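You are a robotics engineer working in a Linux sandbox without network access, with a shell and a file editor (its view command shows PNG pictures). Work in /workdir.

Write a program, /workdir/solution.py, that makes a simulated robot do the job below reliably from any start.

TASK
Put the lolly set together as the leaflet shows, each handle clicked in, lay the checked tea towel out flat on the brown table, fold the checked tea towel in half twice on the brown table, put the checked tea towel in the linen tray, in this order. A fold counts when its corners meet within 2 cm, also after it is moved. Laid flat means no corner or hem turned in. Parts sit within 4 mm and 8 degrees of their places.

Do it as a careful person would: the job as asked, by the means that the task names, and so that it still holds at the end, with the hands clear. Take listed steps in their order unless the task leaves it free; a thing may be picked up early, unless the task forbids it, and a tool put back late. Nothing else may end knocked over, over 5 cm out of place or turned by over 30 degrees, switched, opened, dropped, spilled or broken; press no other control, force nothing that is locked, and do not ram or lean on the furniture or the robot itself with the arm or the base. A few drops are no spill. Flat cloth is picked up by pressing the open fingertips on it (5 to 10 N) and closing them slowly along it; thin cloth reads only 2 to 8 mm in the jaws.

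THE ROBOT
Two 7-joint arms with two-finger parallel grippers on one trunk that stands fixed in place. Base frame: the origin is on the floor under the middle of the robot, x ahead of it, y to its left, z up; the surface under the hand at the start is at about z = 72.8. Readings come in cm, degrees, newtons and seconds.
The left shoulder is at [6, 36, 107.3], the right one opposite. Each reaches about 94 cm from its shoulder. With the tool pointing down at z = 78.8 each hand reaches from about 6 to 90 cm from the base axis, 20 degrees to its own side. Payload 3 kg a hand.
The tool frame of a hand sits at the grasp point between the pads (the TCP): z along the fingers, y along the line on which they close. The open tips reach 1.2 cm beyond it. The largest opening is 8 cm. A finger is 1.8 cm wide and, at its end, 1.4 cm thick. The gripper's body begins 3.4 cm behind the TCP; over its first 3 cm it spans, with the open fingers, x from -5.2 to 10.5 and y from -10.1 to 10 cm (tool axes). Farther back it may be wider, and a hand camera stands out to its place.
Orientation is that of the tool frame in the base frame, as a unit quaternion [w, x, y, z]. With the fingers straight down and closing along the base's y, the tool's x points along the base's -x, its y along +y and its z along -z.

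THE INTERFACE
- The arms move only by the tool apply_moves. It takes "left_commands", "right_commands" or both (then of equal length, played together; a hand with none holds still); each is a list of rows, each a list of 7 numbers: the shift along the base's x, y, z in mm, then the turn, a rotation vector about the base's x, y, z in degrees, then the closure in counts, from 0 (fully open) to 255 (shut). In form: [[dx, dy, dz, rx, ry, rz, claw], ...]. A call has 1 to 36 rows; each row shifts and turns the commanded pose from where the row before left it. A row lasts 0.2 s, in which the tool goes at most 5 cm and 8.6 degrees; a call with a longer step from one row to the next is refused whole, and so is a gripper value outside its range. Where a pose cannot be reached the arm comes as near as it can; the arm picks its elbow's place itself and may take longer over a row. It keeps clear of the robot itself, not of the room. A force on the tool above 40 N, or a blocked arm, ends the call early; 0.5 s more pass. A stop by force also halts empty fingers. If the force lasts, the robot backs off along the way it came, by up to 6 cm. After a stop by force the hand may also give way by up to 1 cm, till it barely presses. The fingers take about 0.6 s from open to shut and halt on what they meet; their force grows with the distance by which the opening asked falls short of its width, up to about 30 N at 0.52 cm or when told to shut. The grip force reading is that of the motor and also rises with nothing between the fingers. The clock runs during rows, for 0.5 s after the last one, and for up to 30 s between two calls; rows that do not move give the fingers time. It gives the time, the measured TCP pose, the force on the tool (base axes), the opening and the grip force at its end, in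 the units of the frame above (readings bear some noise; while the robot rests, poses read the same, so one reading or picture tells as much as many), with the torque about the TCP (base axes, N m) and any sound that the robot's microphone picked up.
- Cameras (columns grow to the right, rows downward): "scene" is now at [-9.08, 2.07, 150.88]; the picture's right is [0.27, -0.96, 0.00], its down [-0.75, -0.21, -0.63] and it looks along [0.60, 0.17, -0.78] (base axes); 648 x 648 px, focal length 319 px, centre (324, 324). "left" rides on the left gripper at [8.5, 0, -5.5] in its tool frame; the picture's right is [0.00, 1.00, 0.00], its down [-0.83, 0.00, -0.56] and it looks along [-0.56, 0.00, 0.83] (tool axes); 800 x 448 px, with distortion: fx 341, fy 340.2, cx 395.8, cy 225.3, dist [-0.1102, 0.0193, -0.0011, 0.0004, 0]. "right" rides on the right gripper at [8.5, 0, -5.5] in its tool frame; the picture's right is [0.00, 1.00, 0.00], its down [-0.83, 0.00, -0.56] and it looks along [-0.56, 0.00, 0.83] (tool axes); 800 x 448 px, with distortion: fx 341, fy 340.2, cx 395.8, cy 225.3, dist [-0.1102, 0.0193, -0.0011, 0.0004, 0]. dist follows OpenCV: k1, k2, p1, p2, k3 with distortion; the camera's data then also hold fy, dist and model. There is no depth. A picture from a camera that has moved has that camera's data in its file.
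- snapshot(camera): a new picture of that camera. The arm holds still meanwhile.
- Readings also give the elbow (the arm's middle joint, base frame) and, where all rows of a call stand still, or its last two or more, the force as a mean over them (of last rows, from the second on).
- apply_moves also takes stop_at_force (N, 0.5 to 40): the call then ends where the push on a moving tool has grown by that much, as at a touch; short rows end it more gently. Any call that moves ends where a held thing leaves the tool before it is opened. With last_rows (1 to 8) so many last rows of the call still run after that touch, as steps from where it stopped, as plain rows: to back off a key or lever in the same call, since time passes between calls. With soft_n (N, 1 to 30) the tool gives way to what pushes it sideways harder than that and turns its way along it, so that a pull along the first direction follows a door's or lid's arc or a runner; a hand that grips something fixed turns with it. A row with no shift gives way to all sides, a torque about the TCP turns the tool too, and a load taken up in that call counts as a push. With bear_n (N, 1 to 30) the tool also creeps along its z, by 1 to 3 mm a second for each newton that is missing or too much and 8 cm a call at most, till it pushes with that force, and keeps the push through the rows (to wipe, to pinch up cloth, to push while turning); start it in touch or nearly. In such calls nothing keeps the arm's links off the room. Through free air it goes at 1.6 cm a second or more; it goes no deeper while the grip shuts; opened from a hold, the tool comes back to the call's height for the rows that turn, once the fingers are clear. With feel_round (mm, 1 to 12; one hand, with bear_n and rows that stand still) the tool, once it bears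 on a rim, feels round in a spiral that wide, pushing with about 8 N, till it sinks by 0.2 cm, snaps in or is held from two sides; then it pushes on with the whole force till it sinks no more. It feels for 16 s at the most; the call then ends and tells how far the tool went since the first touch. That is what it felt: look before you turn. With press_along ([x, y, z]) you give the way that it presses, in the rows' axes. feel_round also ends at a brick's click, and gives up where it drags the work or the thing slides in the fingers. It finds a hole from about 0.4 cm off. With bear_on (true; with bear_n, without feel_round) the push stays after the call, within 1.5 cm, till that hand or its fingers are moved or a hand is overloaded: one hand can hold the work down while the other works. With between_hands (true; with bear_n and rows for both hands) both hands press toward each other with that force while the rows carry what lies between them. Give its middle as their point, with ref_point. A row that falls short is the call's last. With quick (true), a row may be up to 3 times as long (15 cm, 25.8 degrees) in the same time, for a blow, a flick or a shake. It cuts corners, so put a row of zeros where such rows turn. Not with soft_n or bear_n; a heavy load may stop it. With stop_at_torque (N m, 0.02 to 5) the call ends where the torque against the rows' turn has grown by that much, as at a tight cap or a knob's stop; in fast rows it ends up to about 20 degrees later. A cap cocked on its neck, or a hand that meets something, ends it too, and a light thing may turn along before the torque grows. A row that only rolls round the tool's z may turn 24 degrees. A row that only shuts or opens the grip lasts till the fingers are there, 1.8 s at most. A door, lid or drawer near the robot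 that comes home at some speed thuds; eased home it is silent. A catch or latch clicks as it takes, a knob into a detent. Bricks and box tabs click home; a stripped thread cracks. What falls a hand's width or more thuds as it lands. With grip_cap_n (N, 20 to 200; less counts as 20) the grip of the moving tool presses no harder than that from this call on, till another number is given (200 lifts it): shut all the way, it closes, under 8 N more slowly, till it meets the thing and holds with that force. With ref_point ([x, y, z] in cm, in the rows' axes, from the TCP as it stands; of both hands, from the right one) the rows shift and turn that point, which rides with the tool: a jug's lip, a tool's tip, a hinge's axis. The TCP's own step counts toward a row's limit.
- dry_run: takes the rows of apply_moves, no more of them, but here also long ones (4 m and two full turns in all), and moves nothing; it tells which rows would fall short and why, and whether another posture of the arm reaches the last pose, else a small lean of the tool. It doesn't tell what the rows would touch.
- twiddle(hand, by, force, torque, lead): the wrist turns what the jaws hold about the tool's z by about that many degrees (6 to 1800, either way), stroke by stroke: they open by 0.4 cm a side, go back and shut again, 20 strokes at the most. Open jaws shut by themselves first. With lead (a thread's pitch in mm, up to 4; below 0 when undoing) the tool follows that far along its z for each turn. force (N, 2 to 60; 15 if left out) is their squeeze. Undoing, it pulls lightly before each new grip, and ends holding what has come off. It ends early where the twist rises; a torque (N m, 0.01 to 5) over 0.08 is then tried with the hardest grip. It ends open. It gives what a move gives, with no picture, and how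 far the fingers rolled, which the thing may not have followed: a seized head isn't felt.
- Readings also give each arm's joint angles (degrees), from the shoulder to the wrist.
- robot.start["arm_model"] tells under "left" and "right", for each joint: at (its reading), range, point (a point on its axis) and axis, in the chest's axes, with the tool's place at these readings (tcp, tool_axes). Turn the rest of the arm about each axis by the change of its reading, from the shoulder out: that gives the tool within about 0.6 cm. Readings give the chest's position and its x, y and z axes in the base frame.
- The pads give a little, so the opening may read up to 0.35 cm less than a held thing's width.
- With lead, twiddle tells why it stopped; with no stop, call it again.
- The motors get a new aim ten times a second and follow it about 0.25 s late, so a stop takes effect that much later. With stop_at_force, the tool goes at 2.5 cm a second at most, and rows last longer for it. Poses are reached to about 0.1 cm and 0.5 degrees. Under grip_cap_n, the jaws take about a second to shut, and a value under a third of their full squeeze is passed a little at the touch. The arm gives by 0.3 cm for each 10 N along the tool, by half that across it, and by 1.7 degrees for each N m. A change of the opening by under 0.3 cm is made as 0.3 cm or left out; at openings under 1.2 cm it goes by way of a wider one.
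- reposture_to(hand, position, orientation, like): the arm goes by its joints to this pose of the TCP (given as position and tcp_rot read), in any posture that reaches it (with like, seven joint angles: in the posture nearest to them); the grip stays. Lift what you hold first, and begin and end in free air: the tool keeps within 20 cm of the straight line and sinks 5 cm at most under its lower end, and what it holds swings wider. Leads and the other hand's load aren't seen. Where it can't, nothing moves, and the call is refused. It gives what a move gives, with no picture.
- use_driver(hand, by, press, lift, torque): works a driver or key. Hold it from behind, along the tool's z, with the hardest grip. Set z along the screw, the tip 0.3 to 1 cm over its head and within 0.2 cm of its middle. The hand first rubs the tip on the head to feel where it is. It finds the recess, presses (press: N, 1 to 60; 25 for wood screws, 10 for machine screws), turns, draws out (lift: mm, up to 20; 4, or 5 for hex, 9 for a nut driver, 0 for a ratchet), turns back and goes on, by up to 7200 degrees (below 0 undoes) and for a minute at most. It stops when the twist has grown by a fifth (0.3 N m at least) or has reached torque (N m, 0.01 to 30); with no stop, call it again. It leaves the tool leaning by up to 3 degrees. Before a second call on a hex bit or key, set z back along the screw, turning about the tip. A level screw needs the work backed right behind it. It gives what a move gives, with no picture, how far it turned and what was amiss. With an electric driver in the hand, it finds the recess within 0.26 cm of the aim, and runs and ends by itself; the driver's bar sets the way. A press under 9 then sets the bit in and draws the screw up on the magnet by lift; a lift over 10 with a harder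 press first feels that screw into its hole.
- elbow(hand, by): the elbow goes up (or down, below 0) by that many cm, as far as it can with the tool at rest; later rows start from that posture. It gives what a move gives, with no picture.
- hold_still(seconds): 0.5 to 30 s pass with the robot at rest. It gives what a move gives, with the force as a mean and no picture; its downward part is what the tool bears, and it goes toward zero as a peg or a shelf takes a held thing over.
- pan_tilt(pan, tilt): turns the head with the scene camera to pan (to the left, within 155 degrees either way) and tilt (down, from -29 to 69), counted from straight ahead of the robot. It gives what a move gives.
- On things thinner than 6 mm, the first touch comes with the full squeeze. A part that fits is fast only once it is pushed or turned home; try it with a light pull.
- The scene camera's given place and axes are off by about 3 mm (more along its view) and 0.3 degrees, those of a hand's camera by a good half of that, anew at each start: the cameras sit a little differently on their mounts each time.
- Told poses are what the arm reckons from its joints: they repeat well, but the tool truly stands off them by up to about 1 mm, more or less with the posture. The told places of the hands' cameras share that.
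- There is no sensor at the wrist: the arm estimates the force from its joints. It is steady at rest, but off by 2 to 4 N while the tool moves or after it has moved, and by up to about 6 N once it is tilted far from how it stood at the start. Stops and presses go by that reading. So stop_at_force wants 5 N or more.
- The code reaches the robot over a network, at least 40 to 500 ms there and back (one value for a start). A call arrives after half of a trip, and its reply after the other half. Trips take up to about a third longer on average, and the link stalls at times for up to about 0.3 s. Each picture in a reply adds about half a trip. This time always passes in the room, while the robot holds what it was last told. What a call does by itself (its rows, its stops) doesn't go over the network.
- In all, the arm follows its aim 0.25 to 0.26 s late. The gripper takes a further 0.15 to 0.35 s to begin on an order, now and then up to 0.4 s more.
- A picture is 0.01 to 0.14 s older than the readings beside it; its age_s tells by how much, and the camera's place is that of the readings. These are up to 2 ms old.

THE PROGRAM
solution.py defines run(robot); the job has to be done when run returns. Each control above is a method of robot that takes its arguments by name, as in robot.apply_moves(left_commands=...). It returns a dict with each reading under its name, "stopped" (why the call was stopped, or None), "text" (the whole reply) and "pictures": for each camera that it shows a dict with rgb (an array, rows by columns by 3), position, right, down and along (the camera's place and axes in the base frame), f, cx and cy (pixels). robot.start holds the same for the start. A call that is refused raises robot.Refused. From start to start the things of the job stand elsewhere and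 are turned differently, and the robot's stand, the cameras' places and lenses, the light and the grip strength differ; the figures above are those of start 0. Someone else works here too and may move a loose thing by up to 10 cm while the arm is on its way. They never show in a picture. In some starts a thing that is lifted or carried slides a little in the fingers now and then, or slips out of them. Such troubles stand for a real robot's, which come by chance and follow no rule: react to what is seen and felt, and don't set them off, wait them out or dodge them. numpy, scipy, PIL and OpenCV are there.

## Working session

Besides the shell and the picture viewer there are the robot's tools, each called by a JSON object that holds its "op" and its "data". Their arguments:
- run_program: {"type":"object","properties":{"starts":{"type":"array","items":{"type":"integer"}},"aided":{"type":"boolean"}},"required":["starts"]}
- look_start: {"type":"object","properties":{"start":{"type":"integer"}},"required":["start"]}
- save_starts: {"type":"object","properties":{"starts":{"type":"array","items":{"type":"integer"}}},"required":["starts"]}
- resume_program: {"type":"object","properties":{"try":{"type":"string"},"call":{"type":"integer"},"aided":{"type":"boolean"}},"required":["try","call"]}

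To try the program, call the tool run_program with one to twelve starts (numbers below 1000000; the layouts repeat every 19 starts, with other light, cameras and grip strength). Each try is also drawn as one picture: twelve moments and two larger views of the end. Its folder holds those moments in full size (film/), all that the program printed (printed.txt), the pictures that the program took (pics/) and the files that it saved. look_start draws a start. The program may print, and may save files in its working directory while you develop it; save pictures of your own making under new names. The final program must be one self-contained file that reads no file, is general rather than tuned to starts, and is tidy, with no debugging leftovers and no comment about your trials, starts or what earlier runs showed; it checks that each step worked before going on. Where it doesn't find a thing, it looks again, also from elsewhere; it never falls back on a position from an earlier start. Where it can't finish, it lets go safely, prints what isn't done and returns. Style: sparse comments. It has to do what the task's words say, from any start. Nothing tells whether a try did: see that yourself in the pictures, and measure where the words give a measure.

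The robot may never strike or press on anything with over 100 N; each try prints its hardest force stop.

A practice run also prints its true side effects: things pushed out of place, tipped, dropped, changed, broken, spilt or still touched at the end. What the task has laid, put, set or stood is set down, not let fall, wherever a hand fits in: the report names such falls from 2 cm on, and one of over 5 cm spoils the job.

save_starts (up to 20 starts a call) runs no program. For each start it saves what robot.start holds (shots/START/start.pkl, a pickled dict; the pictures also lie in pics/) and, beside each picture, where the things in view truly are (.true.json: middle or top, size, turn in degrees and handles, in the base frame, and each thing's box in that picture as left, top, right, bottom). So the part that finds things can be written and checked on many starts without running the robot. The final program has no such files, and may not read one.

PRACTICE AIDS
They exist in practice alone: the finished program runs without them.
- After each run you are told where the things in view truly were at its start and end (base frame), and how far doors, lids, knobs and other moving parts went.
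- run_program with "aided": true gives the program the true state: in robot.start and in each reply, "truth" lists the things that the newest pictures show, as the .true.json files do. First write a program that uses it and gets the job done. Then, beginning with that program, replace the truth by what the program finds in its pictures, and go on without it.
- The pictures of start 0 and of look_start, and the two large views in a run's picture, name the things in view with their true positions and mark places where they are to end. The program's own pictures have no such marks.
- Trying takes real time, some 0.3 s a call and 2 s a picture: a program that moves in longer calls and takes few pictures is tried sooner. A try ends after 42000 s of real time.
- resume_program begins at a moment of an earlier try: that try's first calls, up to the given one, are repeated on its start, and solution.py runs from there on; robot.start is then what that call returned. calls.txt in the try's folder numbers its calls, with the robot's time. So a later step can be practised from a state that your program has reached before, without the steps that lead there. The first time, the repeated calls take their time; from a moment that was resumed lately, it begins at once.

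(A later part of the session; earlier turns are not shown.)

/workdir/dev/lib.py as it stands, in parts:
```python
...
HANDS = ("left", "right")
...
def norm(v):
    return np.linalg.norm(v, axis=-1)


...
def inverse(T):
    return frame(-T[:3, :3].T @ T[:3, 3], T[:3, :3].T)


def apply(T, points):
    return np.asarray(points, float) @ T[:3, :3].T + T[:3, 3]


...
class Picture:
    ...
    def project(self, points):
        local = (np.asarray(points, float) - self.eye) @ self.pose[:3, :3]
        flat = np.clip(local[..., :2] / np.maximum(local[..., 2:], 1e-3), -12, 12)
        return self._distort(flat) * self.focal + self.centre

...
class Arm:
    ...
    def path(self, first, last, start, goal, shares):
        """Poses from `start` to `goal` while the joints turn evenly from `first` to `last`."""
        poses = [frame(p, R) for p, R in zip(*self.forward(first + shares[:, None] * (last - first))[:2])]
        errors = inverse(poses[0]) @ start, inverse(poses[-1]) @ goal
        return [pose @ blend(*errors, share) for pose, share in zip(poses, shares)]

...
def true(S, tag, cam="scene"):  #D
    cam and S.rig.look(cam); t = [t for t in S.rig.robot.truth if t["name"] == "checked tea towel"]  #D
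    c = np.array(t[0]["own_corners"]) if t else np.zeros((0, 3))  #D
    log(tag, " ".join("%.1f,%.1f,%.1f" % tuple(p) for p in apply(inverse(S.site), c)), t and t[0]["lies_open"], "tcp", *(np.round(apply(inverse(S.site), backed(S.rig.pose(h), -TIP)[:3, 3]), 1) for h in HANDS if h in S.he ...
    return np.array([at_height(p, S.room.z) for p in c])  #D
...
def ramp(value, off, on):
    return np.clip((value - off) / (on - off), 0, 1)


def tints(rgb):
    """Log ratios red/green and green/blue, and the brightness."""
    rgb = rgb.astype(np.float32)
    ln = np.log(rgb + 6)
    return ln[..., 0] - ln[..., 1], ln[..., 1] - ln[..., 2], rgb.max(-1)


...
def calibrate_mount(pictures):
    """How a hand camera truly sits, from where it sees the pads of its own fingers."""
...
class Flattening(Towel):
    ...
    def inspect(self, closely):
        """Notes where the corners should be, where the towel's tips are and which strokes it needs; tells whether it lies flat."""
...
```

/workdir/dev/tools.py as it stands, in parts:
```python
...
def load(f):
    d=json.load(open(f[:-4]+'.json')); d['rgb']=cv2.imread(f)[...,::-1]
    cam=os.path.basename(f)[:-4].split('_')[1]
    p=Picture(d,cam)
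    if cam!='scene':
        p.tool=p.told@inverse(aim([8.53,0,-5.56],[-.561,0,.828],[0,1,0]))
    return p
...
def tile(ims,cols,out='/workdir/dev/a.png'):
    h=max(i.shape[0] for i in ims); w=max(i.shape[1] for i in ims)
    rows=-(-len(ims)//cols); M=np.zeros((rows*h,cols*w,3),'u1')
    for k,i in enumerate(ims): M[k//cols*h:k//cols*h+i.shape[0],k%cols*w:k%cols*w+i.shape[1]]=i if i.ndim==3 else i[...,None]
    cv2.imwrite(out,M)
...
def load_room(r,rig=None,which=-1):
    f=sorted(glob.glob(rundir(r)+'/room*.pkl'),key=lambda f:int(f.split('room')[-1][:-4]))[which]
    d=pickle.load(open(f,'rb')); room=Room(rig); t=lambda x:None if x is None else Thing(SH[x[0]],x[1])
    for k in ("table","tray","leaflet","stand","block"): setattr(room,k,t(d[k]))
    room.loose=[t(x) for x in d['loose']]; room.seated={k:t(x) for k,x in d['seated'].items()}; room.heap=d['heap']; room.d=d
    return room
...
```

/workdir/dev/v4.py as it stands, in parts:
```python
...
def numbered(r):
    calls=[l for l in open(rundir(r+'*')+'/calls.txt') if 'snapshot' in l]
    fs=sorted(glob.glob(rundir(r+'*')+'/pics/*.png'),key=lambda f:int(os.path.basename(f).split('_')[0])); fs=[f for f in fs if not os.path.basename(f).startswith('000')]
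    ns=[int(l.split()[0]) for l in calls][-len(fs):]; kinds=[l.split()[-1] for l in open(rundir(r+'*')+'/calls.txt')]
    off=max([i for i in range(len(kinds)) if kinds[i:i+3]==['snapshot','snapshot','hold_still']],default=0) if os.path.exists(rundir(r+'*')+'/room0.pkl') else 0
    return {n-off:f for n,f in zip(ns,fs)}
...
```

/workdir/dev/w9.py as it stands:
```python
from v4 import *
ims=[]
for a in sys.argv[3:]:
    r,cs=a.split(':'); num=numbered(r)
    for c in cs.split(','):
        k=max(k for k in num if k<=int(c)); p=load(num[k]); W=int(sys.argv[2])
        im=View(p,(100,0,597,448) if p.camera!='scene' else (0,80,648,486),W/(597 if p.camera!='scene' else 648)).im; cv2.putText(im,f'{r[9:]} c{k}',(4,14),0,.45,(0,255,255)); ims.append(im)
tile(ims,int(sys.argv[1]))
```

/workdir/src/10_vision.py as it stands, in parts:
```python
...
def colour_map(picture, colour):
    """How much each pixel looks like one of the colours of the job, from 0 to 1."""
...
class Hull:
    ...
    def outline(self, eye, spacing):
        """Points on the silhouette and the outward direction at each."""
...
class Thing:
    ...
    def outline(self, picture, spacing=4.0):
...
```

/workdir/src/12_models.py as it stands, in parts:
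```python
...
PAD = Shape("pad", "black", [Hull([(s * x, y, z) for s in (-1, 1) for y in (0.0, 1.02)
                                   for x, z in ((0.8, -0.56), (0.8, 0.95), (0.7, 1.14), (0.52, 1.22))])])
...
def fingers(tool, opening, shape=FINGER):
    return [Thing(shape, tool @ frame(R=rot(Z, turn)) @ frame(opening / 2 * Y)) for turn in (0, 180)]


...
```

View /workdir/dev/a.png

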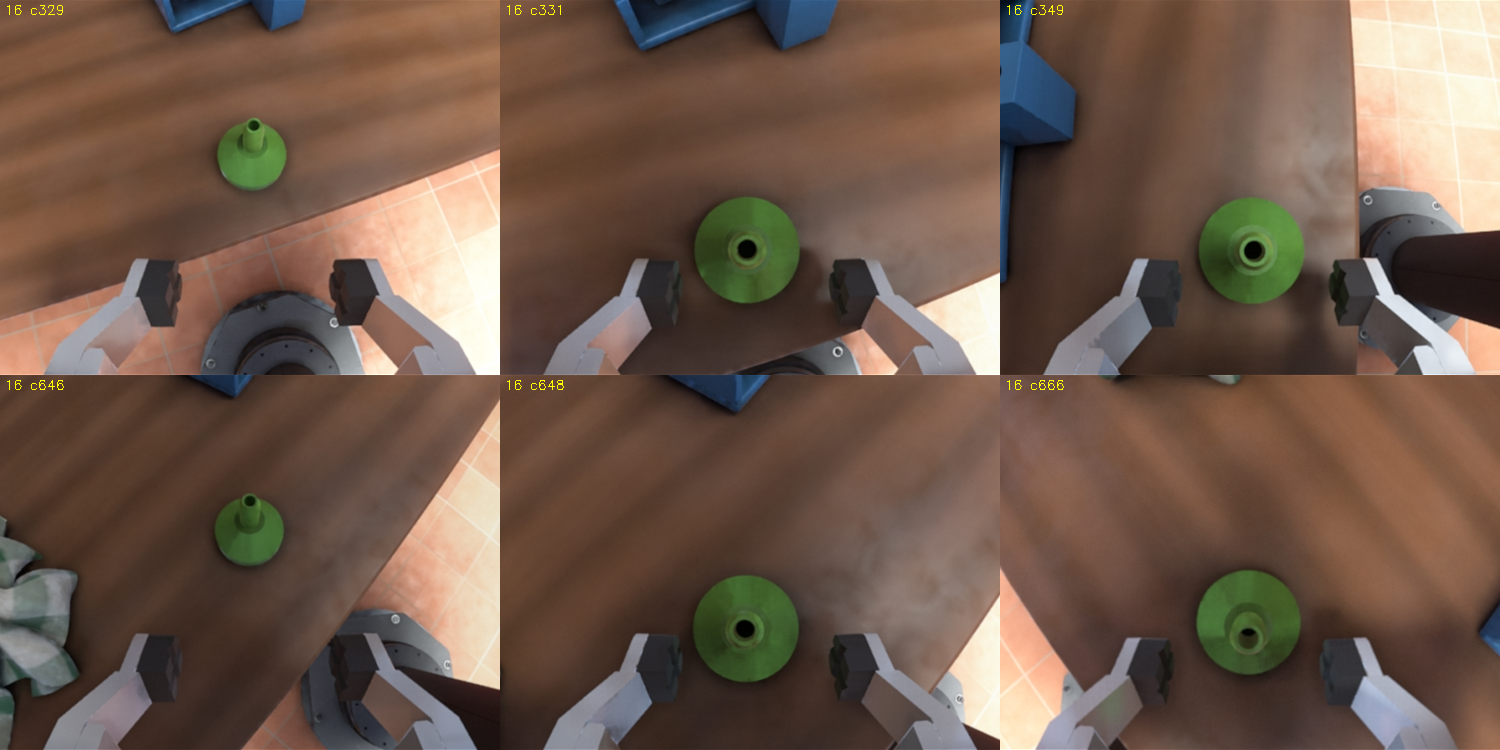

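```bash
cd /workdir && for s in 16 9 3 12; do echo == $s; grep -E "mount|  home" runs/099_start$s/log.txt | cut -c1-70 | head -9; done; ls shots | tr '\n' ' '; cd dev; python3 - <<'E'
from v4 import *
room=load_room('099_start16*'); num=numbered('099_start16'); print(room.z)
for f in glob.glob('/workdir/shots/16/**/*true.json',recursive=True)[:1]:
    j=json.load(open(f)); print([t for t in (j if isinstance(j,list) else j['things']) if 'brown' in t['name']])
import inspect; print(inspect.getsource(fit)); print(inspect.getsource(match_outline)); print(inspect.getsource(calibrate_mount))
E
```

```text
== 16
[10 10s 12r] mount [-0.04 -0.01 -0.02] 0.5
[10 10s 12r] mount [-0.31  0.04 -0.4 ] 0.24
[57 128s 156r]   home [ 0.07  0.05 -0.21] [ 0.3  0.9 -0.5] stopped in 
[92 207s 254r]   home [ 0.04  0.   -0.21] [0.3 1.1 0.8] stopped in r
[193 446s 528r]   home [ 0.07  0.03 -0.17] [ 0.7  0.4 -0.6] stopped in
[230 532s 639r]   home [ 0.04 -0.01 -0.16] [ 0.2 -0.4  3.1] heard: sna
[265 621s 753r]   home [ 0.38  0.08 -0.39] [-1.9  0.1  0.3] heard: sna
[325 763s 913r]   home [ 0.34  0.07 -0.35] [-0.8  0.7  0.9] heard: sna
== 9
[11 13s 16r] mount [ 0.01 -0.21  0.35] 0.36
[11 13s 17r] mount [-0.09 -0.22  0.09] 0.74
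[59 128s 157r]   home [-0.01 -0.01 -0.02] [-0.5 -0.4  1.2] stopped in 
[96 207s 252r]   home [0.09 0.05 0.  ] [-0.3 -0.3  1.6] stopped in r
[131 286s 350r]   home [ 0.03 -0.02  0.  ] [-1.2 -0.3  1.3] stopped in
[167 372s 470r]   home [-0.04 -0.06  0.05] [-0.6 -0.1  4.6] heard: sna
[205 465s 590r]   home [ 0.08 -0.03  0.  ] [-2.7  1.4  8.5] heard: sna
[264 597s 737r]   home [ 0.06  0.04 -0.06] [-0.7 -0.9  4.7] heard: sna
[335 830s 1094r]   home [-0.05  0.03 -0.16] [-1.5 -2.   1.3] stopped i
== 3
[10 9s 11r] mount [ 0.09 -0.15  0.33] 0.71
[10 9s 12r] mount [-0.12 -0.03 -0.14] 0.74
[57 116s 142r]   home [ 0.02  0.04 -0.03] [ 1.5 -0.5  0.6] stopped in 
[94 196s 238r]   home [-0.01  0.01 -0.02] [ 0.9 -0.2 -0.9] stopped in 
[130 269s 331r]   home [ 0.03 -0.02 -0.  ] [-1.   1.6  0. ] stopped in
[165 343s 426r]   home [ 0.17  0.02 -0.07] [ 1.6 -0.2  1. ] heard: sna
[200 418s 522r]   home [ 0.16  0.09 -0.08] [0.4 1.7 2.2] heard: snap 
[237 503s 627r]   home [ 0.15  0.05 -0.09] [ 1.2 -0.1  4.8] heard: sna
[273 601s 766r]   home [ 0.05  0.06 -0.08] [0.4 0.8 1.6] stopped in r
== 12
[11 13s 15r] mount [ 0.1  -0.07  0.11] 0.68
[11 13s 16r] mount [ 0.04 -0.15  0.16] 0.75
[57 125s 176r]   home [ 0.02 -0.04 -0.  ] [ 0.5 -3.1  2.1] stopped in 
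[94 206s 295r]   home [-0.04 -0.05  0.01] [ 0.8 -1.6  2. ] stopped in 
[131 288s 405r]   home [-0.02  0.01 -0.03] [-0.6 -1.6  1.6] stopped in
[166 369s 527r]   home [ 0.02 -0.06  0.07] [-0.3 -2.8  4.6] heard: sna
[204 459s 632r]   home [-0.09 -0.09  0.03] [-0.5 -1.3  4.6] the right 
[262 588s 775r]   home [-0.03 -0.11  0.08] [-0.1 -0.7  4.9] heard: sna
[297 695s 957r]   home [ 0.06 -0.02 -0.1 ] [ 1.7 -0.7  1.9] stopped in
0 1 10 104 105 11 12 13 14 15 16 17 18 19 2 25 28 29 3 30 31 38 4 44 47 48 5 50 57 6 63 66 67 69 7 8 85 86 9 72.21
def fit(thing, views, spread, axes=None, reaches=(10, 6, 4, 3), faint=False):
    """Moves the thing until its silhouette lies on the edges in the views.

    A view is a picture with the things that may hide this one. `spread` is the expected error of
    the pose, as shifts and turns in the frame `axes`; a zero holds that freedom fixed. Returns the
    share of the silhouette that lies on an edge.
    """
    axes = frame(thing.middle) if axes is None else axes
    first = inverse(axes) @ thing.pose
    basis = np.diag(np.asarray(spread, float))[np.nonzero(spread)]
    state, errors, total = np.zeros(len(basis)), np.zeros(0), 0

    def residuals(v, matches):
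        pose = axes @ twist(v @ basis) @ first
        return np.concatenate([((picture.project(apply(pose, local)) - pixels) * normals).sum(1)
                               for (picture, _), (local, pixels, normals, _) in zip(views, matches)])

    for reach in reaches:
        matches = [match_outline(thing, picture, reach, others, faint) for picture, others in views]
        total = sum(m[3] for m in matches)
        if sum(len(m[0]) for m in matches) < 8:
            return 0.0
        state, errors = robust_solve(lambda v: residuals(v, matches), state, reach / 4, 60)
        thing.pose = axes @ twist(state @ basis) @ first
    return float(ramp(np.abs(errors), 3.0, 1.0).sum() / total)

def match_outline(thing, picture, reach, others=(), faint=False):
    """Pairs points of the thing's silhouette with the colour edges found within `reach` pixels."""
    local, outward = thing.outline(picture)
    points = apply(thing.pose, local)
    pixels = picture.project(points)
    keep = picture.inside(pixels, 4) & (picture.depth(points) > 2)
    for other in others:
        if other is not thing and keep.any():
            behind_too = other.shape.colour == thing.shape.colour
            keep[keep] = other.entry(picture.eye, points[keep], 0.15) > (1e3 if behind_too else 1.0)
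    if not keep.any():
        return np.zeros((0, 3)), np.zeros((0, 2)), np.zeros((0, 2)), 0
    local, pixels = local[keep], pixels[keep]
    normals = unit(picture.project(apply(thing.pose, local + 0.02 * outward[keep])) - pixels)
    steps = np.arange(-reach - 4, reach + 4.1, 0.5)
    lines = pixels[:, None] + steps[:, None] * normals[:, None]
    profile = sample(picture.rgb, lines).astype(np.float32)
    alike = ndimage.uniform_filter1d(sample(colour_map(picture, thing.shape.colour), lines), 3, axis=1)
    drop = alike[:, 5:-11] - alike[:, 11:-5]
    if faint:
        shade = ndimage.uniform_filter1d(np.log(profile + 10), 3, axis=1)
        drop = np.maximum(drop, alike[:, 5:-11] * np.tanh(norm(shade[:, 5:-11] - shade[:, 11:-5]) / 0.22) * 0.9)
    best = (drop * (1 - 0.35 * np.abs(steps[8:-8]) / reach)).argmax(1)
    rows = np.arange(len(best))
    window = profile[rows[:, None], best[:, None] + np.arange(2, 15)]
    change = window[:, :2].mean(1) - window[:, -2:].mean(1)
    slope = np.maximum(((window[:, :-1] - window[:, 1:]) * change[:, None]).sum(-1), 0)
    slope = np.maximum(slope - 0.3 * slope.max(1, keepdims=True), 0) + 1e-6
    offset = steps[best + 8] + slope @ np.arange(-2.75, 3, 0.5) / slope.sum(1)
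    good = drop[rows, best] > 0.4
    return local[good], (pixels + offset[:, None] * normals)[good], normals[good], len(good)

def calibrate_mount(pictures):
    """How a hand camera truly sits, from where it sees the pads of its own fingers."""
    spread = np.array([0.15, 0.15, 0.25, 0.05, 0.05, 0.2])
    state = np.zeros(6)

    def residuals(v, matches):
        for picture in pictures:
            picture.pose = picture.told @ twist(v * spread)
        return np.concatenate([((picture.project(apply(pad.pose, local)) - pixels) * normals).sum(1)
                               for picture, pad, (local, pixels, normals, _) in matches])

    for reach in (14, 8, 4, 3):
        matches = [(p, pad, match_outline(pad, p, reach)) for p in pictures for pad in fingers(p.tool, p.opening, PAD)]
        state, errors = robust_solve(lambda v: residuals(v, matches), state, reach / 4, 2000)
    return twist(state * spread), float((np.abs(errors) < 1.5).sum() / sum(m[2][3] for m in matches))
```

```bash
cd /workdir/dev; grep -h "mount" ../runs/09[0-9]*/log.txt | awk '{print $NF}' | sort -n | uniq -c | head -14 | tr '\n' ';'; python3 w9.py 4 400 099_start16:7,10 099_start9:7,10
```

```text
      2 0.24;      2 0.36;      1 0.49;      1 0.5;      1 0.61;      1 0.62;      2 0.64;      3 0.66;      3 0.67;      4 0.68;      6 0.69;      6 0.7;      5 0.71;      3 0.72;
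```

View /workdir/dev/a.png

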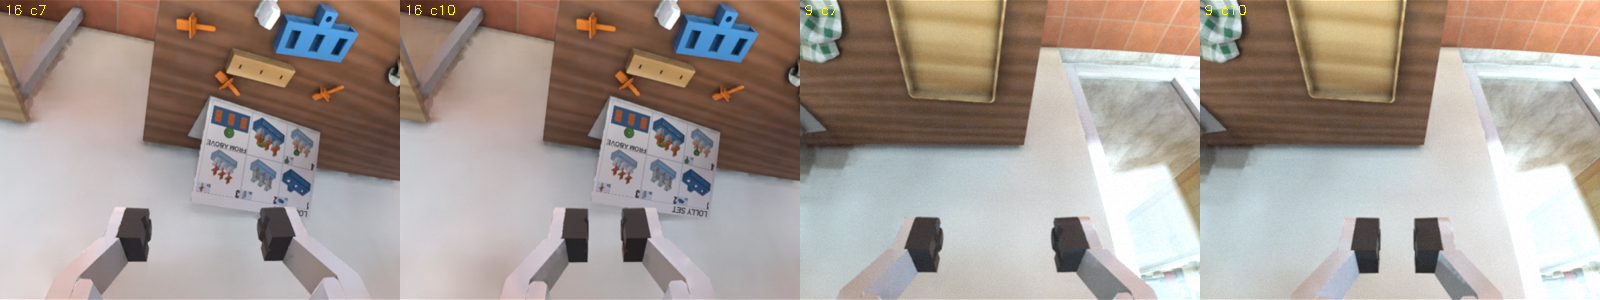

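```bash
cd /workdir/dev; grep -n "def colour_map" -A26 ../src/10_vision.py; grep -n "^PAD" ../src/12_models.py; cat > c1.py <<'E'
from v4 import *
ims=[]
for r,h in (('099_start16','right'),('099_start16','left'),('099_start9','left'),('099_start3','left')):
    room=load_room(r+'*'); num=numbered(r)
    ps=[load(num[k]) for k in sorted(num) if 4<k<12 and h in num[k]]
    for p,w in zip(ps,(5,1.5)): p.tool,p.opening=p.told@inverse(room.d['mounts'][h]),w
    e,s=calibrate_mount(ps); print(r,h,e[:3,3],s)
    p=ps[0]; im=np.ascontiguousarray(p.rgb[...,::-1]).astype(np.uint8); m=colour_map(p,PAD.colour)
    for pad in fingers(p.tool,5,PAD):
        for x,y in p.project(apply(pad.pose,pad.outline(p)[0])): im[int(round(y)),int(round(x))]=(0,255,255)
    ims.append(cv2.resize(np.vstack([im[290:420,250:550],np.dstack([m*255]*3).astype(np.uint8)[290:420,250:550]]),None,fx=1.3,fy=1.3))
tile(ims,4)
E
python3 c1.py
```

```text
30:def colour_map(picture, colour):
31-    """How much each pixel looks like one of the colours of the job, from 0 to 1."""
32-    if colour not in picture.cache:
33-        a, b, light = tints(cv2.GaussianBlur(picture.rgb, (0, 0), 0.6))
34-        a0, b0, light0 = tints(backdrop(picture.rgb))
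35-        da, db, lighter = a - a0, b - b0, np.log((light + 6) / (light0 + 6))
36-        grey = ramp((a + b) / (a0 + b0), 0.62, 0.36) * ramp(light, 25, 45)
37-        deep = ramp(da + db + 0.4 * np.maximum(lighter, 0), 0.28, 0.5) * ramp(da, 0.02, 0.1) * ramp(light, 30, 55)
38-        washed_out = ramp(lighter, 0.19, 0.29) * ramp(da - 0.35 * db, -0.075, -0.04) * ramp(light, 150, 180)
39-        picture.cache.update(
40-            orange=np.maximum(deep, washed_out) * ramp(db - da, -0.08, -0.01),
41-            blue=ramp(a + b, -0.2, -0.45) * ramp(b, 0.0, -0.12),
42-            green=ramp(a, 0.05, -0.2) * ramp(b + 0.5 * a, 0.2, 0.4),
43-            pale=grey * ramp(a + b, -0.6, -0.35) * ramp(b - a, 0.3, 0.18),
44-            check=ramp(b - a, 0.12, 0.2) * ramp(a, -0.04, -0.09) * ramp(b + a, 0.25, 0.15) * ramp(b, -0.06, -0.01),
45-            cloth=grey * ramp(b, -0.2, -0.12) * ramp(b, 0.5, 0.4),
46-            wood=ramp(db - da, 0.07, 0.13) * ramp(da, 0.12, 0.05) * ramp(db, -0.06, -0.01) * ramp(da, -0.35, -0.25),
47-            brown=brownness(a, b),
48-            black=ramp(light, 80, 50))
49-    return picture.cache[colour]
50-
51-
52-# ---------------------------------------------------------------- shapes
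53-
54-class Hull:
55-    """A convex solid."""
56-
43:PAD = Shape("pad", "black", [Hull([(s * x, y, z) for s in (-1, 1) for y in (0.0, 1.02)
099_start16 right [-0.27  0.25  0.02] 0.33649289099526064
099_start16 left [-0.05 -0.01 -0.02] 0.47115384615384615
099_start9 left [ 0.01 -0.2   0.36] 0.35377358490566035
099_start3 left [ 0.09 -0.15  0.33] 0.7075471698113207
```

View /workdir/dev/a.png

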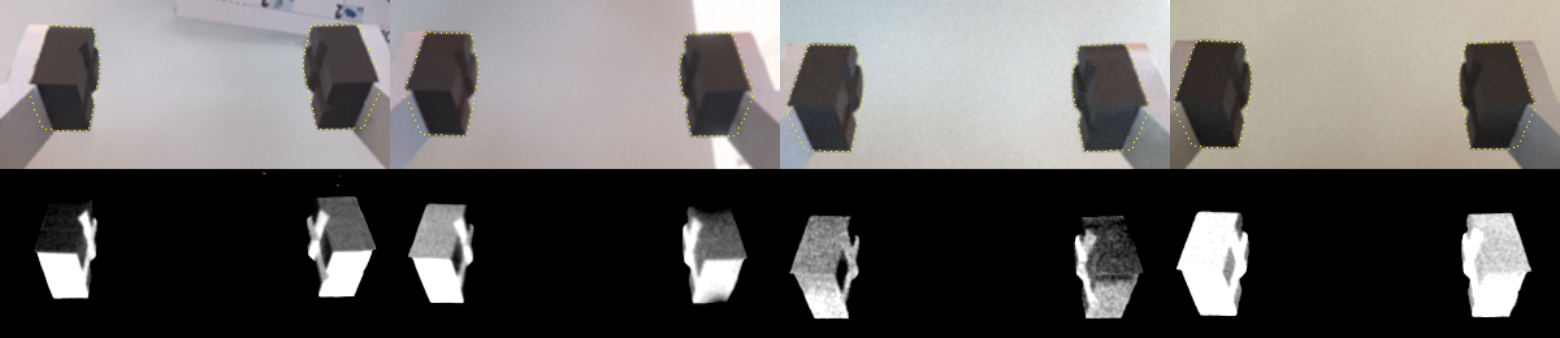

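```bash
cd /workdir/dev; cat > c1.py <<'E'
from v4 import *
seen=set()
for d in sorted(glob.glob('/workdir/runs/0[5-9]*'))[::-1]:
    r=os.path.basename(d); s=r.split('start')[1]
    if s in seen or os.path.exists(d+'/room0.pkl') or not glob.glob(d+'/room*.pkl'): continue
    seen.add(s); D=pickle.load(open(glob.glob(d+'/room*.pkl')[0],'rb')); out=[]
    for h in HANDS:
        fs=sorted(glob.glob(d+f'/pics/*_{h}.png')); fs=[f for f in fs if not os.path.basename(f).startswith('000')][1:3]
        res=[]
        for mode in (0,1):
            ps=[load(f) for f in fs]
            for p,w in zip(ps,(5,1.5)):
                p.tool,p.opening=p.told@inverse(D['mounts'][h]),w; colour_map(p,'black')
                light=tints(cv2.GaussianBlur(p.rgb,(0,0),0.6))[2]
                if mode: p.cache['black']=ramp(light/np.median(light[-150:,250:-250]),0.7,0.45)
            res.append(calibrate_mount(ps))
        out.append(f"{res[0][1]:.2f}>{res[1][1]:.2f} d{norm(res[0][0][:3,3]-res[1][0][:3,3]):.2f}")
    print(s,*out,end=' | ')
E
python3 c1.py
```

```text
9 0.35>0.72 d0.03 0.74>0.75 d0.00 | 6 0.69>0.72 d0.00 0.68>0.73 d0.01 | 5 0.68>0.72 d0.01 0.71>0.72 d0.00 | 3 0.71>0.71 d0.00 0.74>0.75 d0.00 | 16 0.47>0.73 d0.03 0.34>0.72 d0.08 | 15 0.74>0.74 d0.00 0.66>0.71 d0.02 | 14 0.68>0.74 d0.00 0.71>0.73 d0.00 | 13 0.66>0.73 d0.01 0.71>0.73 d0.00 | 12 0.68>0.73 d0.01 0.75>0.75 d0.00 | 11 0.68>0.75 d0.01 0.71>0.71 d0.00 | 10 0.71>0.74 d0.01 0.66>0.73 d0.01 | 0 0.71>0.72 d0.00 0.73>0.74 d0.00 | 4 0.72>0.75 d0.00 0.68>0.70 d0.01 | 24 0.72>0.71 d0.00 0.72>0.73 d0.01 | 22 0.74>0.73 d0.00 0.68>0.71 d0.01 | 
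```

```bash
cd /workdir; grep -B4 "TROUBLE a funnel" runs/099_start9/log.txt | cut -c1-120; grep -h "pick look" runs/099*/log.txt | awk '{print $6}' | sort -n | awk '{a[int($1*10)]++} END {for (k in a) printf "%s:%s ", k, a[k]}'; echo; for s in 0 3 5 6 9 10 11 12 13 14 15; do sed '/ASSEMBLED/q' runs/099_start$s/log.txt | grep TROUBLE | cut -d' ' -f5-; done | sort | uniq -c | sort -rn
```

```text
[266 601s 836r] fill 6 cost 0.84
[266 601s 836r]   pick right [ 33.29 -17.75  74.87] [-0.21  0.04  3.89] [ 0.71 -0.12  0.69] 4.25
[268 633s 852r]   pick look 0.64 [ 0.13 -0.08  0.01]
[270 638s 856r]   pick look 0.44 [0.07 0.05 0.06]
[270 638s 856r] TROUBLE a funnel is not where it was
--
[283 661s 907r] fill 6 cost 0.84
[283 661s 907r]   pick right [ 33.28 -17.7   74.86] [-0.14 -0.17  3.89] [0.46 0.55 0.69] 4.25
[285 693s 924r]   pick look 0.64 [ 0.   -0.03  0.01]
[287 698s 933r]   pick look 0.44 [ 0.11 -0.04  0.05]
[287 698s 933r] TROUBLE a funnel is not where it was
4:28 5:8 6:19 7:16 8:26 9:147 10:18 
      9 a handle has to be put down where there is more room
      2 a funnel is not where it was
      1 there is no clear way for the arms
      1 the mould has slid too far in the right hand
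      1 a move was stopped: stopped in row 5 (left hand): the held thing left the tool; the commanded pose is now the measured one
      1 a move was stopped: stopped in row 4 (right hand): the held thing left the tool; the commanded pose is now the measured one
```

```bash
cd /workdir; wc -l src/*.py; cat src/32_towel.py
```

```text
   279 src/00_core.py
    44 src/01_dev.py
   138 src/05_rig.py
   169 src/10_vision.py
    82 src/12_models.py
    90 src/14_fit.py
   208 src/16_world.py
   294 src/18_room.py
    86 src/20_grasps.py
   439 src/22_lolly.py
   104 src/30_cloth.py
   355 src/32_towel.py
   111 src/33_flat.py
   101 src/34_fold.py
   176 src/35_rim.py
    45 src/36_stow.py
    45 src/90_run.py
     7 src/95_dev.py
  2773 total
# ---------------------------------------------------------------- handling the towel

class Stance:
    """How a hand stands on the towel to pinch up a ridge."""

    def __init__(self, cost, tool, joints, turn):
        self.cost, self.tool, self.joints, self.turn = cost, tool, joints, turn


def heeled(tool, way):
    """The tool tipped a little, so that its rear finger stands lower."""
    return frame(tool[:3, 3], Rotation.from_rotvec(PAR.get("heel", 1.0) * np.cross(way, Z), degrees=True).as_matrix() @ tool[:3, :3])


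class Towel:
    """Moves of the hands on the towel, about a clear site on the table.

    A grip is a spot, the way that the pinched ridge runs from it and the opening of the jaws.
    """

    ROLL_ROOM = 80

    def __init__(self, room):
        self.room, self.rig = room, room.rig
        self.site = room.towel_site()
        self.edge = -(inverse(room.table.pose) @ self.site)[0, 3]
        self.near = max(self.edge + 3, -2 - SHORT / 2)
        self.centre = float(np.clip(-self.site[1, 3], -8, 8))
        self.held = {}

    def at(self, ahead, left, height=0.0):
        return apply(self.site, [ahead, left, height])

    def way(self, ahead, left, up=0.0):
        return self.site[:3, :3] @ unit([ahead, left, up])

    def tips(self, hand):
        return backed(self.rig.pose(hand), -TIP)[:3, 3]

    def overview(self):
        self.room.park()
        for turn in (0, 25, -25):
            self.rig.turn_head(bearing(self.at(9, 0)) + turn, 50)
            picture = self.rig.look("scene")
            self.room.heap = find_heap(picture, self.room.table)
            with contextlib.suppress(Failure):
                return Outline(self.room, picture)
        raise Failure("the towel is not on the table")

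    def close_view(self, hand, target, inward, distance, height=0.2):
        stances = self.stances(hand, target + 2 * inward, inward, 6.0)
        yaw = bearing(inward) + (stances[0].turn if stances else 0)
        pictures = self.room.look_at(hand, target + 0.2 * distance * heading(yaw), distance, [yaw], lean=-18)
        if not pictures:
            raise Failure(f"the {hand} camera cannot be brought over the towel")
        return Outline(self.room, pictures[0], height)

    def stances(self, hand, spot, ridge, width, *motions):
        room, arm, options = self.room, self.rig.arms[hand], list(itertools.product((0, 180), (0, 12, -12, 24, -24, 35, -35)))
        tools = [backed(down(spot, bearing(ridge) + turn, lean), TIP) for turn, lean in options]
        tools = [shifted(tool, (room.z - fingers(tool, width)[0].lowest) * Z) for tool in tools]
        joints, slack = arm.solve(tools)
        for motion in (*motions, *(frame(6 * Z) @ motion for motion in (np.eye(4), *motions[-1:]))):
            slack = np.minimum(slack, arm.solve(motion @ tools, joints)[1])
        points, found = room.obstacles(), []
        for (turn, lean), tool, q, spare in zip(options, tools, joints, slack):
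            if spare > 4:
                parts = [part for motion in (np.eye(4), *motions) for part in hand_parts(motion @ tool, width)]
                free = min(clearance(parts, points), room.arm_room(hand, q, points), parts[-1].lowest - room.z - 1)
                cost = abs(lean) / 40 + turn / 900 + max(20 - spare, 0) / 20 + max(self.ROLL_ROOM - arm.roll_room(q), 0) / 50
                found.append(Stance(cost + tightness(free, 1.0), tool, q, turn))
        return sorted((s for s in found if s.cost < np.inf), key=lambda s: s.cost)

    def together(self, choices):
        """The cost of the stances, one for each hand, that go together best, and those stances."""
        best = np.inf, None
        for stances in itertools.product(*choices.values()):
            cost, plan = sum(s.cost for s in stances), dict(zip(choices, stances))
            if cost < best[0]:
                cost += tightness(self.room.room_between({h: plan[h].joints if h in plan else self.rig.joints(h) for h in HANDS}), 4.0)
                best = min(best, (cost, plan), key=lambda b: b[0])
        return best

    def pinch_plan(self, grips):
        return self.together({hand: self.stances(hand, *grip) for hand, grip in grips.items()})

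    def touch(self, plan, widths):
        room, rig = self.room, self.rig
        if not plan:
            raise Failure("the hands cannot get at the towel")
        rig.asked.update(zip(plan, widths))
        room.travel({h: shifted(s.tool, 5 * Z) for h, s in plan.items()}, {h: s.joints for h, s in plan.items()})
        rig.move_both({h: shifted(s.tool, 1.3 * Z) for h, s in plan.items()}, speed=0.5, settle=0, stop_at_force=7)
        for hand, stance in plan.items():
            rig.probe(hand, shifted(stance.tool, -0.6 * Z), 0.16, 6)

    def pinch(self, grips, way=np.zeros(3)):
        """Pinches up ridges; with a way, only the rear fingers bear on the cloth and move, so that none can slip unnoticed."""
        rig, (_, plan) = self.rig, self.pinch_plan(grips)
        for stance in (plan or {}).values():
            stance.tool = heeled(stance.tool, way)
        self.touch(plan, [grip[2] for grip in grips.values()])
        touched = np.array([rig.place(h)[2] - s.tool[2, 3] for h, s in plan.items()])  #D
        self.work_on_cloth(plan, 0.0, way)
        rig.move_both({hand: shifted(rig.pose(hand), 0.8 * Z) for hand in plan})
        log("pinch", *plan, "w", np.array([g[2] for g in grips.values()]), "touch", touched, "lean", [(round(angle_between(s.tool[:3, 2], -Z)), s.turn) for s in plan.values()], [rig.opening(h) for h in plan])  #D
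        self.held.update({hand: stance.turn for hand, stance in plan.items()})
        self.check_holds()

    def work_on_cloth(self, hands, width, way):
        """Brings the jaws slowly to an opening while they bear on the cloth; the arms go a row behind them."""
        rig, rows = self.rig, {hand: [] for hand in hands}
        count = int(2 * max(abs(rig.asked[hand] - width) for hand in hands)) + 2
        for hand in hands:
            widths = np.pad(np.linspace(rig.asked[hand], width, count), (4, 2), "edge")
            for step, rig.asked[hand] in zip(np.diff(widths), widths[2:]):
                rows[hand].append(rig.row(hand, -step / 2 * way))
        if rig.send(rows, bear_n=PAR.get("bear", 6), press_along=[0, 0, -1]):
            log("   SPIKE", rig.state["stopped"][:80])  #D
            rig.grip(hands, width)

    def check_holds(self):
        lost = [hand for hand in self.held if self.rig.opening(hand) < 0.06]
        for hand in lost:
            del self.held[hand]
        if lost:
            self.rig.grip(lost, 3.0)
            raise Failure(f"the towel is not in the {lost[0]} hand")

    def holds(self, hand, point, ridge, last):
        """Stances that bring the fingertips to a point, those first in which the tool leans and turns least."""
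        room, arm = self.room, self.rig.arms[hand]
        wished = down(point, bearing(ridge), 90 - angle_between(ridge, Z)) @ frame(R=rot(Z, last.turn))
        hinge = np.cross(point - arm.shoulder, Z)
        turns = np.array(list(itertools.product((0, 12, 25, 40, 55, 70, -15, -30, -45), (0, 25, -25, 55, -55, 95, -95, 140, -140))))
        tools = [backed(frame(point, rot(hinge, tilt) @ rot(Z, spin) @ wished[:3, :3]), TIP) for tilt, spin in turns]
        tools = [shifted(t, max(0.0, point[2] - min(f.lowest for f in fingers(t, 1.0))) * Z) for t in tools]
        joints, slack = arm.solve(tools, last.joints)
        if (slack > 3).mean() < 0.2:
            joints, slack = arm.solve(tools)
        costs = np.abs(turns) @ [1, 1.2] + 2 * np.maximum(16 - slack, 0) + np.maximum(np.abs(joints - last.joints).max(1) - 110, 0)
        points = room.obstacles()
        for k in np.argsort(costs):
            parts = hand_parts(tools[k], 1.0)
            if slack[k] > 3 and min(clearance(parts, points), room.arm_room(hand, joints[k], points), parts[-1].lowest - room.z) > 0.3:
                yield Stance(costs[k] / 40, tools[k], joints[k], last.turn)

    def track(self, ways, plan):
        """Costs and stances along ways, whose stops are points for the fingertips with the way that the pinched ridge is to run."""
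        for stops in zip(*ways.values()):
            cost, plan = self.together({h: itertools.islice(self.holds(h, *stop, plan[h]), 9) for h, stop in zip(ways, stops)})
            if plan is None:
                raise Failure("the arms cannot take the towel where it should go")
            yield cost, plan

    def carry(self, ways, speed=3.0, smooth=6, **options):
        track = list(self.track(ways, {h: Stance(0, self.rig.pose(h), self.rig.joints(h), self.held[h]) for h in ways}))
        goals = {hand: [plan[hand].tool for _, plan in track] for hand in ways}
        stopped = self.rig.move_both(goals, speed=speed, smooth=smooth, **options)
        self.check_holds()
        if not (stopped and options):
            self.room.check(stopped, {})
            self.room.go({hand: poses[-1] for hand, poses in goals.items() if not self.rig.is_at(hand, poses[-1])})

    def release(self, hands, width=6.0):
        hands = list(hands)
        self.rig.grip(hands, width, wait=3)
        for hand in hands:
            self.held.pop(hand, None)
        self.room.go({hand: shifted(backed(self.rig.pose(hand), 2), 4 * Z) for hand in hands}, speed=1.5)

    def put_down(self):
        """Lowers onto the table whatever the hands still hold of the towel."""
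        for ahead in (4, 0, 8):
            with contextlib.suppress(Failure):
                self.check_holds()
                if self.held:
                    lefts = {h: -8 + 9 * SIDE[h] * (len(self.held) - 1) for h in self.held}
                    self.room.park(set(HANDS) - set(self.held))
                    self.carry({h: [(self.at(ahead, left, height), self.way(0, -SIDE[h]))
                                    for height in (max(self.tips(h)[2] - self.room.z, 38), 4)] for h, left in lefts.items()}, speed=2.0)
                break
        self.release(self.held) if self.held else None

    def middle_grips(self, corners, width, depth):
        """Both ways to give the hands the middles of two opposite sides."""
        ends = (corners[::2] + corners[1::2]) / 2
        line = unit(ends[1] - ends[0])
        grips = [(ends[0] + depth * line, line, width), (ends[1] - depth * line, -line, width)]
        return [dict(zip(HANDS, order)) for order in (grips, grips[::-1])]

    def measure(self, corners, height=0.2):
        """Looks closely at the corners, two with each hand; returns where they are and how much each lacks of its tip."""
        self.room.park()
        grips = min(self.middle_grips(corners, 6.0, 0.0), key=lambda g: self.pinch_plan(g)[0])
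        found, lacks, inwards = corners.copy(), np.zeros(4), inwards_of(corners)
        for hand, (middle, line, _) in grips.items():
            self.room.park([OTHER[hand]])
            outline = self.close_view(hand, middle, line, 0.55 * norm(corners[0] - corners[1]), height)
            for k in np.argsort(norm(corners - middle))[:2]:
                found[k] = outline.square(outline.corner_like(corners[k], inwards[k], 6.0).tip, inwards[k])
                lacks[k] = -outline.reach(found[k], inwards[k])
        true(self, f"measured {' '.join('%.1f,%.1f' % tuple(p[:2]) for p in apply(inverse(self.site), found))} sides {sides_of(found)} lacks {lacks} |")  #D
        return found, lacks


class Spreading(Towel):
    """Lets gravity find the corners, then lays the towel down by one long edge."""

    @property
    def apart(self):
        return norm(self.tips("left") - self.tips("right"))

    @property
    def pull(self):
        return (self.rig.force("right") - self.rig.force("left")) @ self.way(0, 1) / 2

    def spread(self):
        """Returns the corners of the towel once it lies flat."""
        for _ in range(PAR.get("spreads", 5)):
            try:
                self.unfold(self.overview())
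                self.lay_out()
                return Flattening(self.room).flatten()
            except Failure as trouble:
                true(self, f"TROUBLE {trouble}")  #D
                self.put_down()
        raise Failure("the towel does not come to lie flat")

    def take_corner(self, hand, tip, inward, within):
        for depth in (1.6, 2.0, 2.6):
            outline = self.close_view(hand, tip, inward, 18 + within)
            corner = outline.corner_like(tip, inward, within)
            true(self, f"corner {hand} {apply(inverse(self.site), corner.tip)[:2]} {bearing(corner.inward):.0f} angle {corner.angle:.0f} off {norm(corner.tip - tip):.1f} |", None)  #D
            spot, width = outline.span(corner, depth)
            others = set(self.held)
            try:
                return self.pinch({hand: (spot, corner.inward, min(width + 1.2, OPEN))})
            except Failure:
                if set(self.held) != others:
                    raise
                tip, inward = corner.tip, corner.inward
                self.room.go({hand: self.room.raised(self.rig.pose(hand), 7)})
        raise Failure(f"the {hand} hand gets no hold of the towel")

    def unfold(self, outline):
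        hand = self.take_any(outline)
        for _ in range(7):
            length = self.take_lowest(hand)
            hand = OTHER[hand]
            if length > 44 and self.stretch() > DIAGONAL - 7:
                hand = self.show_flaps()
                self.release([hand])
                self.take_corner(hand, self.at(self.edge + 5, self.centre / 2 + 10.5 * SIDE[hand]), self.way(1, 0), 9.0)
                return
        raise Failure("the towel does not come open")

    def take_any(self, outline):
        plans = [(self.pinch_plan({hand: (c.tip + 2 * c.inward, c.inward, OPEN)})[0] + abs(c.angle - 80) / 60, hand, c)
                 for c in outline.corners(150) for hand in HANDS]
        for _, hand, corner in sorted(plans, key=lambda plan: plan[0])[:3]:
            with contextlib.suppress(Failure):
                self.room.park([OTHER[hand]])
                self.take_corner(hand, corner.tip, corner.inward, 7.0)
                return hand
        raise Failure("no corner of the towel can be taken")

    def take_lowest(self, hand):
        """Hangs the towel from one hand, trails its lowest corner on the table and takes that with the other.

        Returns how long the towel hung down.
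        """
        other, side = OTHER[hand], SIDE[hand]
        inward = self.way(0, -side)
        if other in self.held:
            self.carry({h: [(self.at(0, self.centre + 14 * SIDE[h], 20 if h == hand else 10), self.way(0, -SIDE[h]))] for h in HANDS})
            self.release([other])
        self.room.park([other])
        feet = [self.at(0, self.centre + side * left) for left in range(-14, 12, 2)]
        foot = next((f for f in feet if self.rig.arms[hand].span(f) < 80), feet[-1])
        self.carry({hand: [(at_height(self.rig.place(hand), self.room.z + 36), inward), (foot + (DIAGONAL + 3) * Z, inward)]})
        length = self.hanging_length(hand)
        true(self, f"hang {length:.1f} |", None)  #D
        self.carry({hand: [(foot - way * inward + max(length + height, 14) * Z, inward)
                           for way, height in ((0, 1), (28, -13), (42, -24))]}, speed=2.2)
        rim = Outline(self.room, self.rig.look("scene")).points
        self.take_corner(other, rim[np.argmax(rim @ inward)], -inward, 8.0)
        return length

    def hanging_length(self, hand):
        picture, top = self.rig.look("scene"), self.rig.place(hand)
        try:
            rim = Outline(self.room, picture).points
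        except Failure:
            return DIAGONAL / 2
        heights = picture.on_plane(picture.project(rim), top, unit(at_height(top - picture.eye, 0)))[:, 2]
        return float(np.clip(top[2] - TIP - heights.min(), DIAGONAL / 2, DIAGONAL - 1))

    def diagonal(self, *stops):
        return {h: [(self.at(ahead, self.centre / 2 + SIDE[h] * half, height), self.way(0, -SIDE[h])) for ahead, half, height in stops]
                for h in HANDS}

    def stretch(self):
        """Pulls the towel taut between the hands; returns their distance."""
        half = min(self.apart / 2, 21)
        self.carry(self.diagonal((0, half - 2, 28), (13, half, 37)))
        for _ in range(3):
            self.carry(self.diagonal((13, DIAGONAL / 2 - 2.5, 35)), stop_at_force=9)
            if not self.rig.state["stopped"] or self.pull > 2.5:
                break
        log("stretch", 2 * half, self.apart, self.pull, bool(self.rig.state["stopped"]))  #D
        return self.apart

    def show_flaps(self):
        """Draws the free corners of the diagonally held towel over the table's rim; returns the hand next to the upper one."""
        self.carry(self.diagonal((self.edge - 6, 27.5, 35)), speed=2.0)
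        self.rig.rest(1.5)
        self.carry(self.diagonal((self.edge - 6, 27.5, 20)), speed=2.0, smooth=2)
        self.carry(self.diagonal((self.edge + 25, 27, 13), (self.edge + 31, 25.5, 7)), speed=2.0, smooth=3)
        return self.upper_flap(Outline(self.room, self.rig.look("scene")))

    def upper_flap(self, outline):
        """Tells the upper flap by the slant of the stripes beyond the notch between the two free corners."""
        lanes = np.array([[self.at(self.edge + ahead, self.centre / 2 + left) for ahead in range(1, 25)] for left in range(-18, 19)])
        starts = np.cumprod(~outline.covers(lanes[:, :-1]), axis=1).sum(1)
        k = np.argmax(starts - np.maximum(np.minimum.accumulate(starts), np.minimum.accumulate(starts[::-1])[::-1])
                      - np.abs(np.arange(-18, 19)) / 8)
        notch = lanes[k, starts[k]]
        slant = wrap(outline.weave(notch + 7 * self.way(1, 0), 7) - bearing(self.way(1, 0)), 90)
        true(self, f"flaps {slant:.0f} |", None)  #D
        return "right" if slant < 0 else "left"

    def long_edge(self, *stops):
        return {h: [(self.at(ahead, SIDE[h] * (LONG / 2 - slack), height), self.way(1, -SIDE[h])) for ahead, slack, height in stops]
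                for h in HANDS}

    def lay_out(self):
        """Hangs the towel from its long edge and draws it onto the site from behind."""
        self.carry(self.long_edge((-3, 6, 25), (18, 4, SHORT + 3)))
        slack = self.tauten()
        self.carry(self.long_edge((22, slack, SHORT + 0.5)), smooth=2)
        self.rig.rest(1.0)
        self.carry(self.long_edge((14, slack, SHORT - 5), (self.near + 5, slack, 5), (self.near, slack + 0.3, 0.6)), speed=3.0, smooth=3)
        self.release(HANDS)

    def tauten(self):
        """Draws the held long edge straight without stretching it; returns how far each hand is to stay inside its end."""
        for _ in range(int((LONG - 2.4 - self.apart) / 0.8)):
            self.rig.move_both({h: shifted(self.rig.pose(h), 0.4 * self.way(0, SIDE[h])) for h in HANDS}, settle=2)
            if self.pull > 4.5:
                break
        log("   taut", self.apart, self.pull)  #D
        return (LONG - self.apart) / 2 + max(self.pull - 1.5, 0) / 8
```

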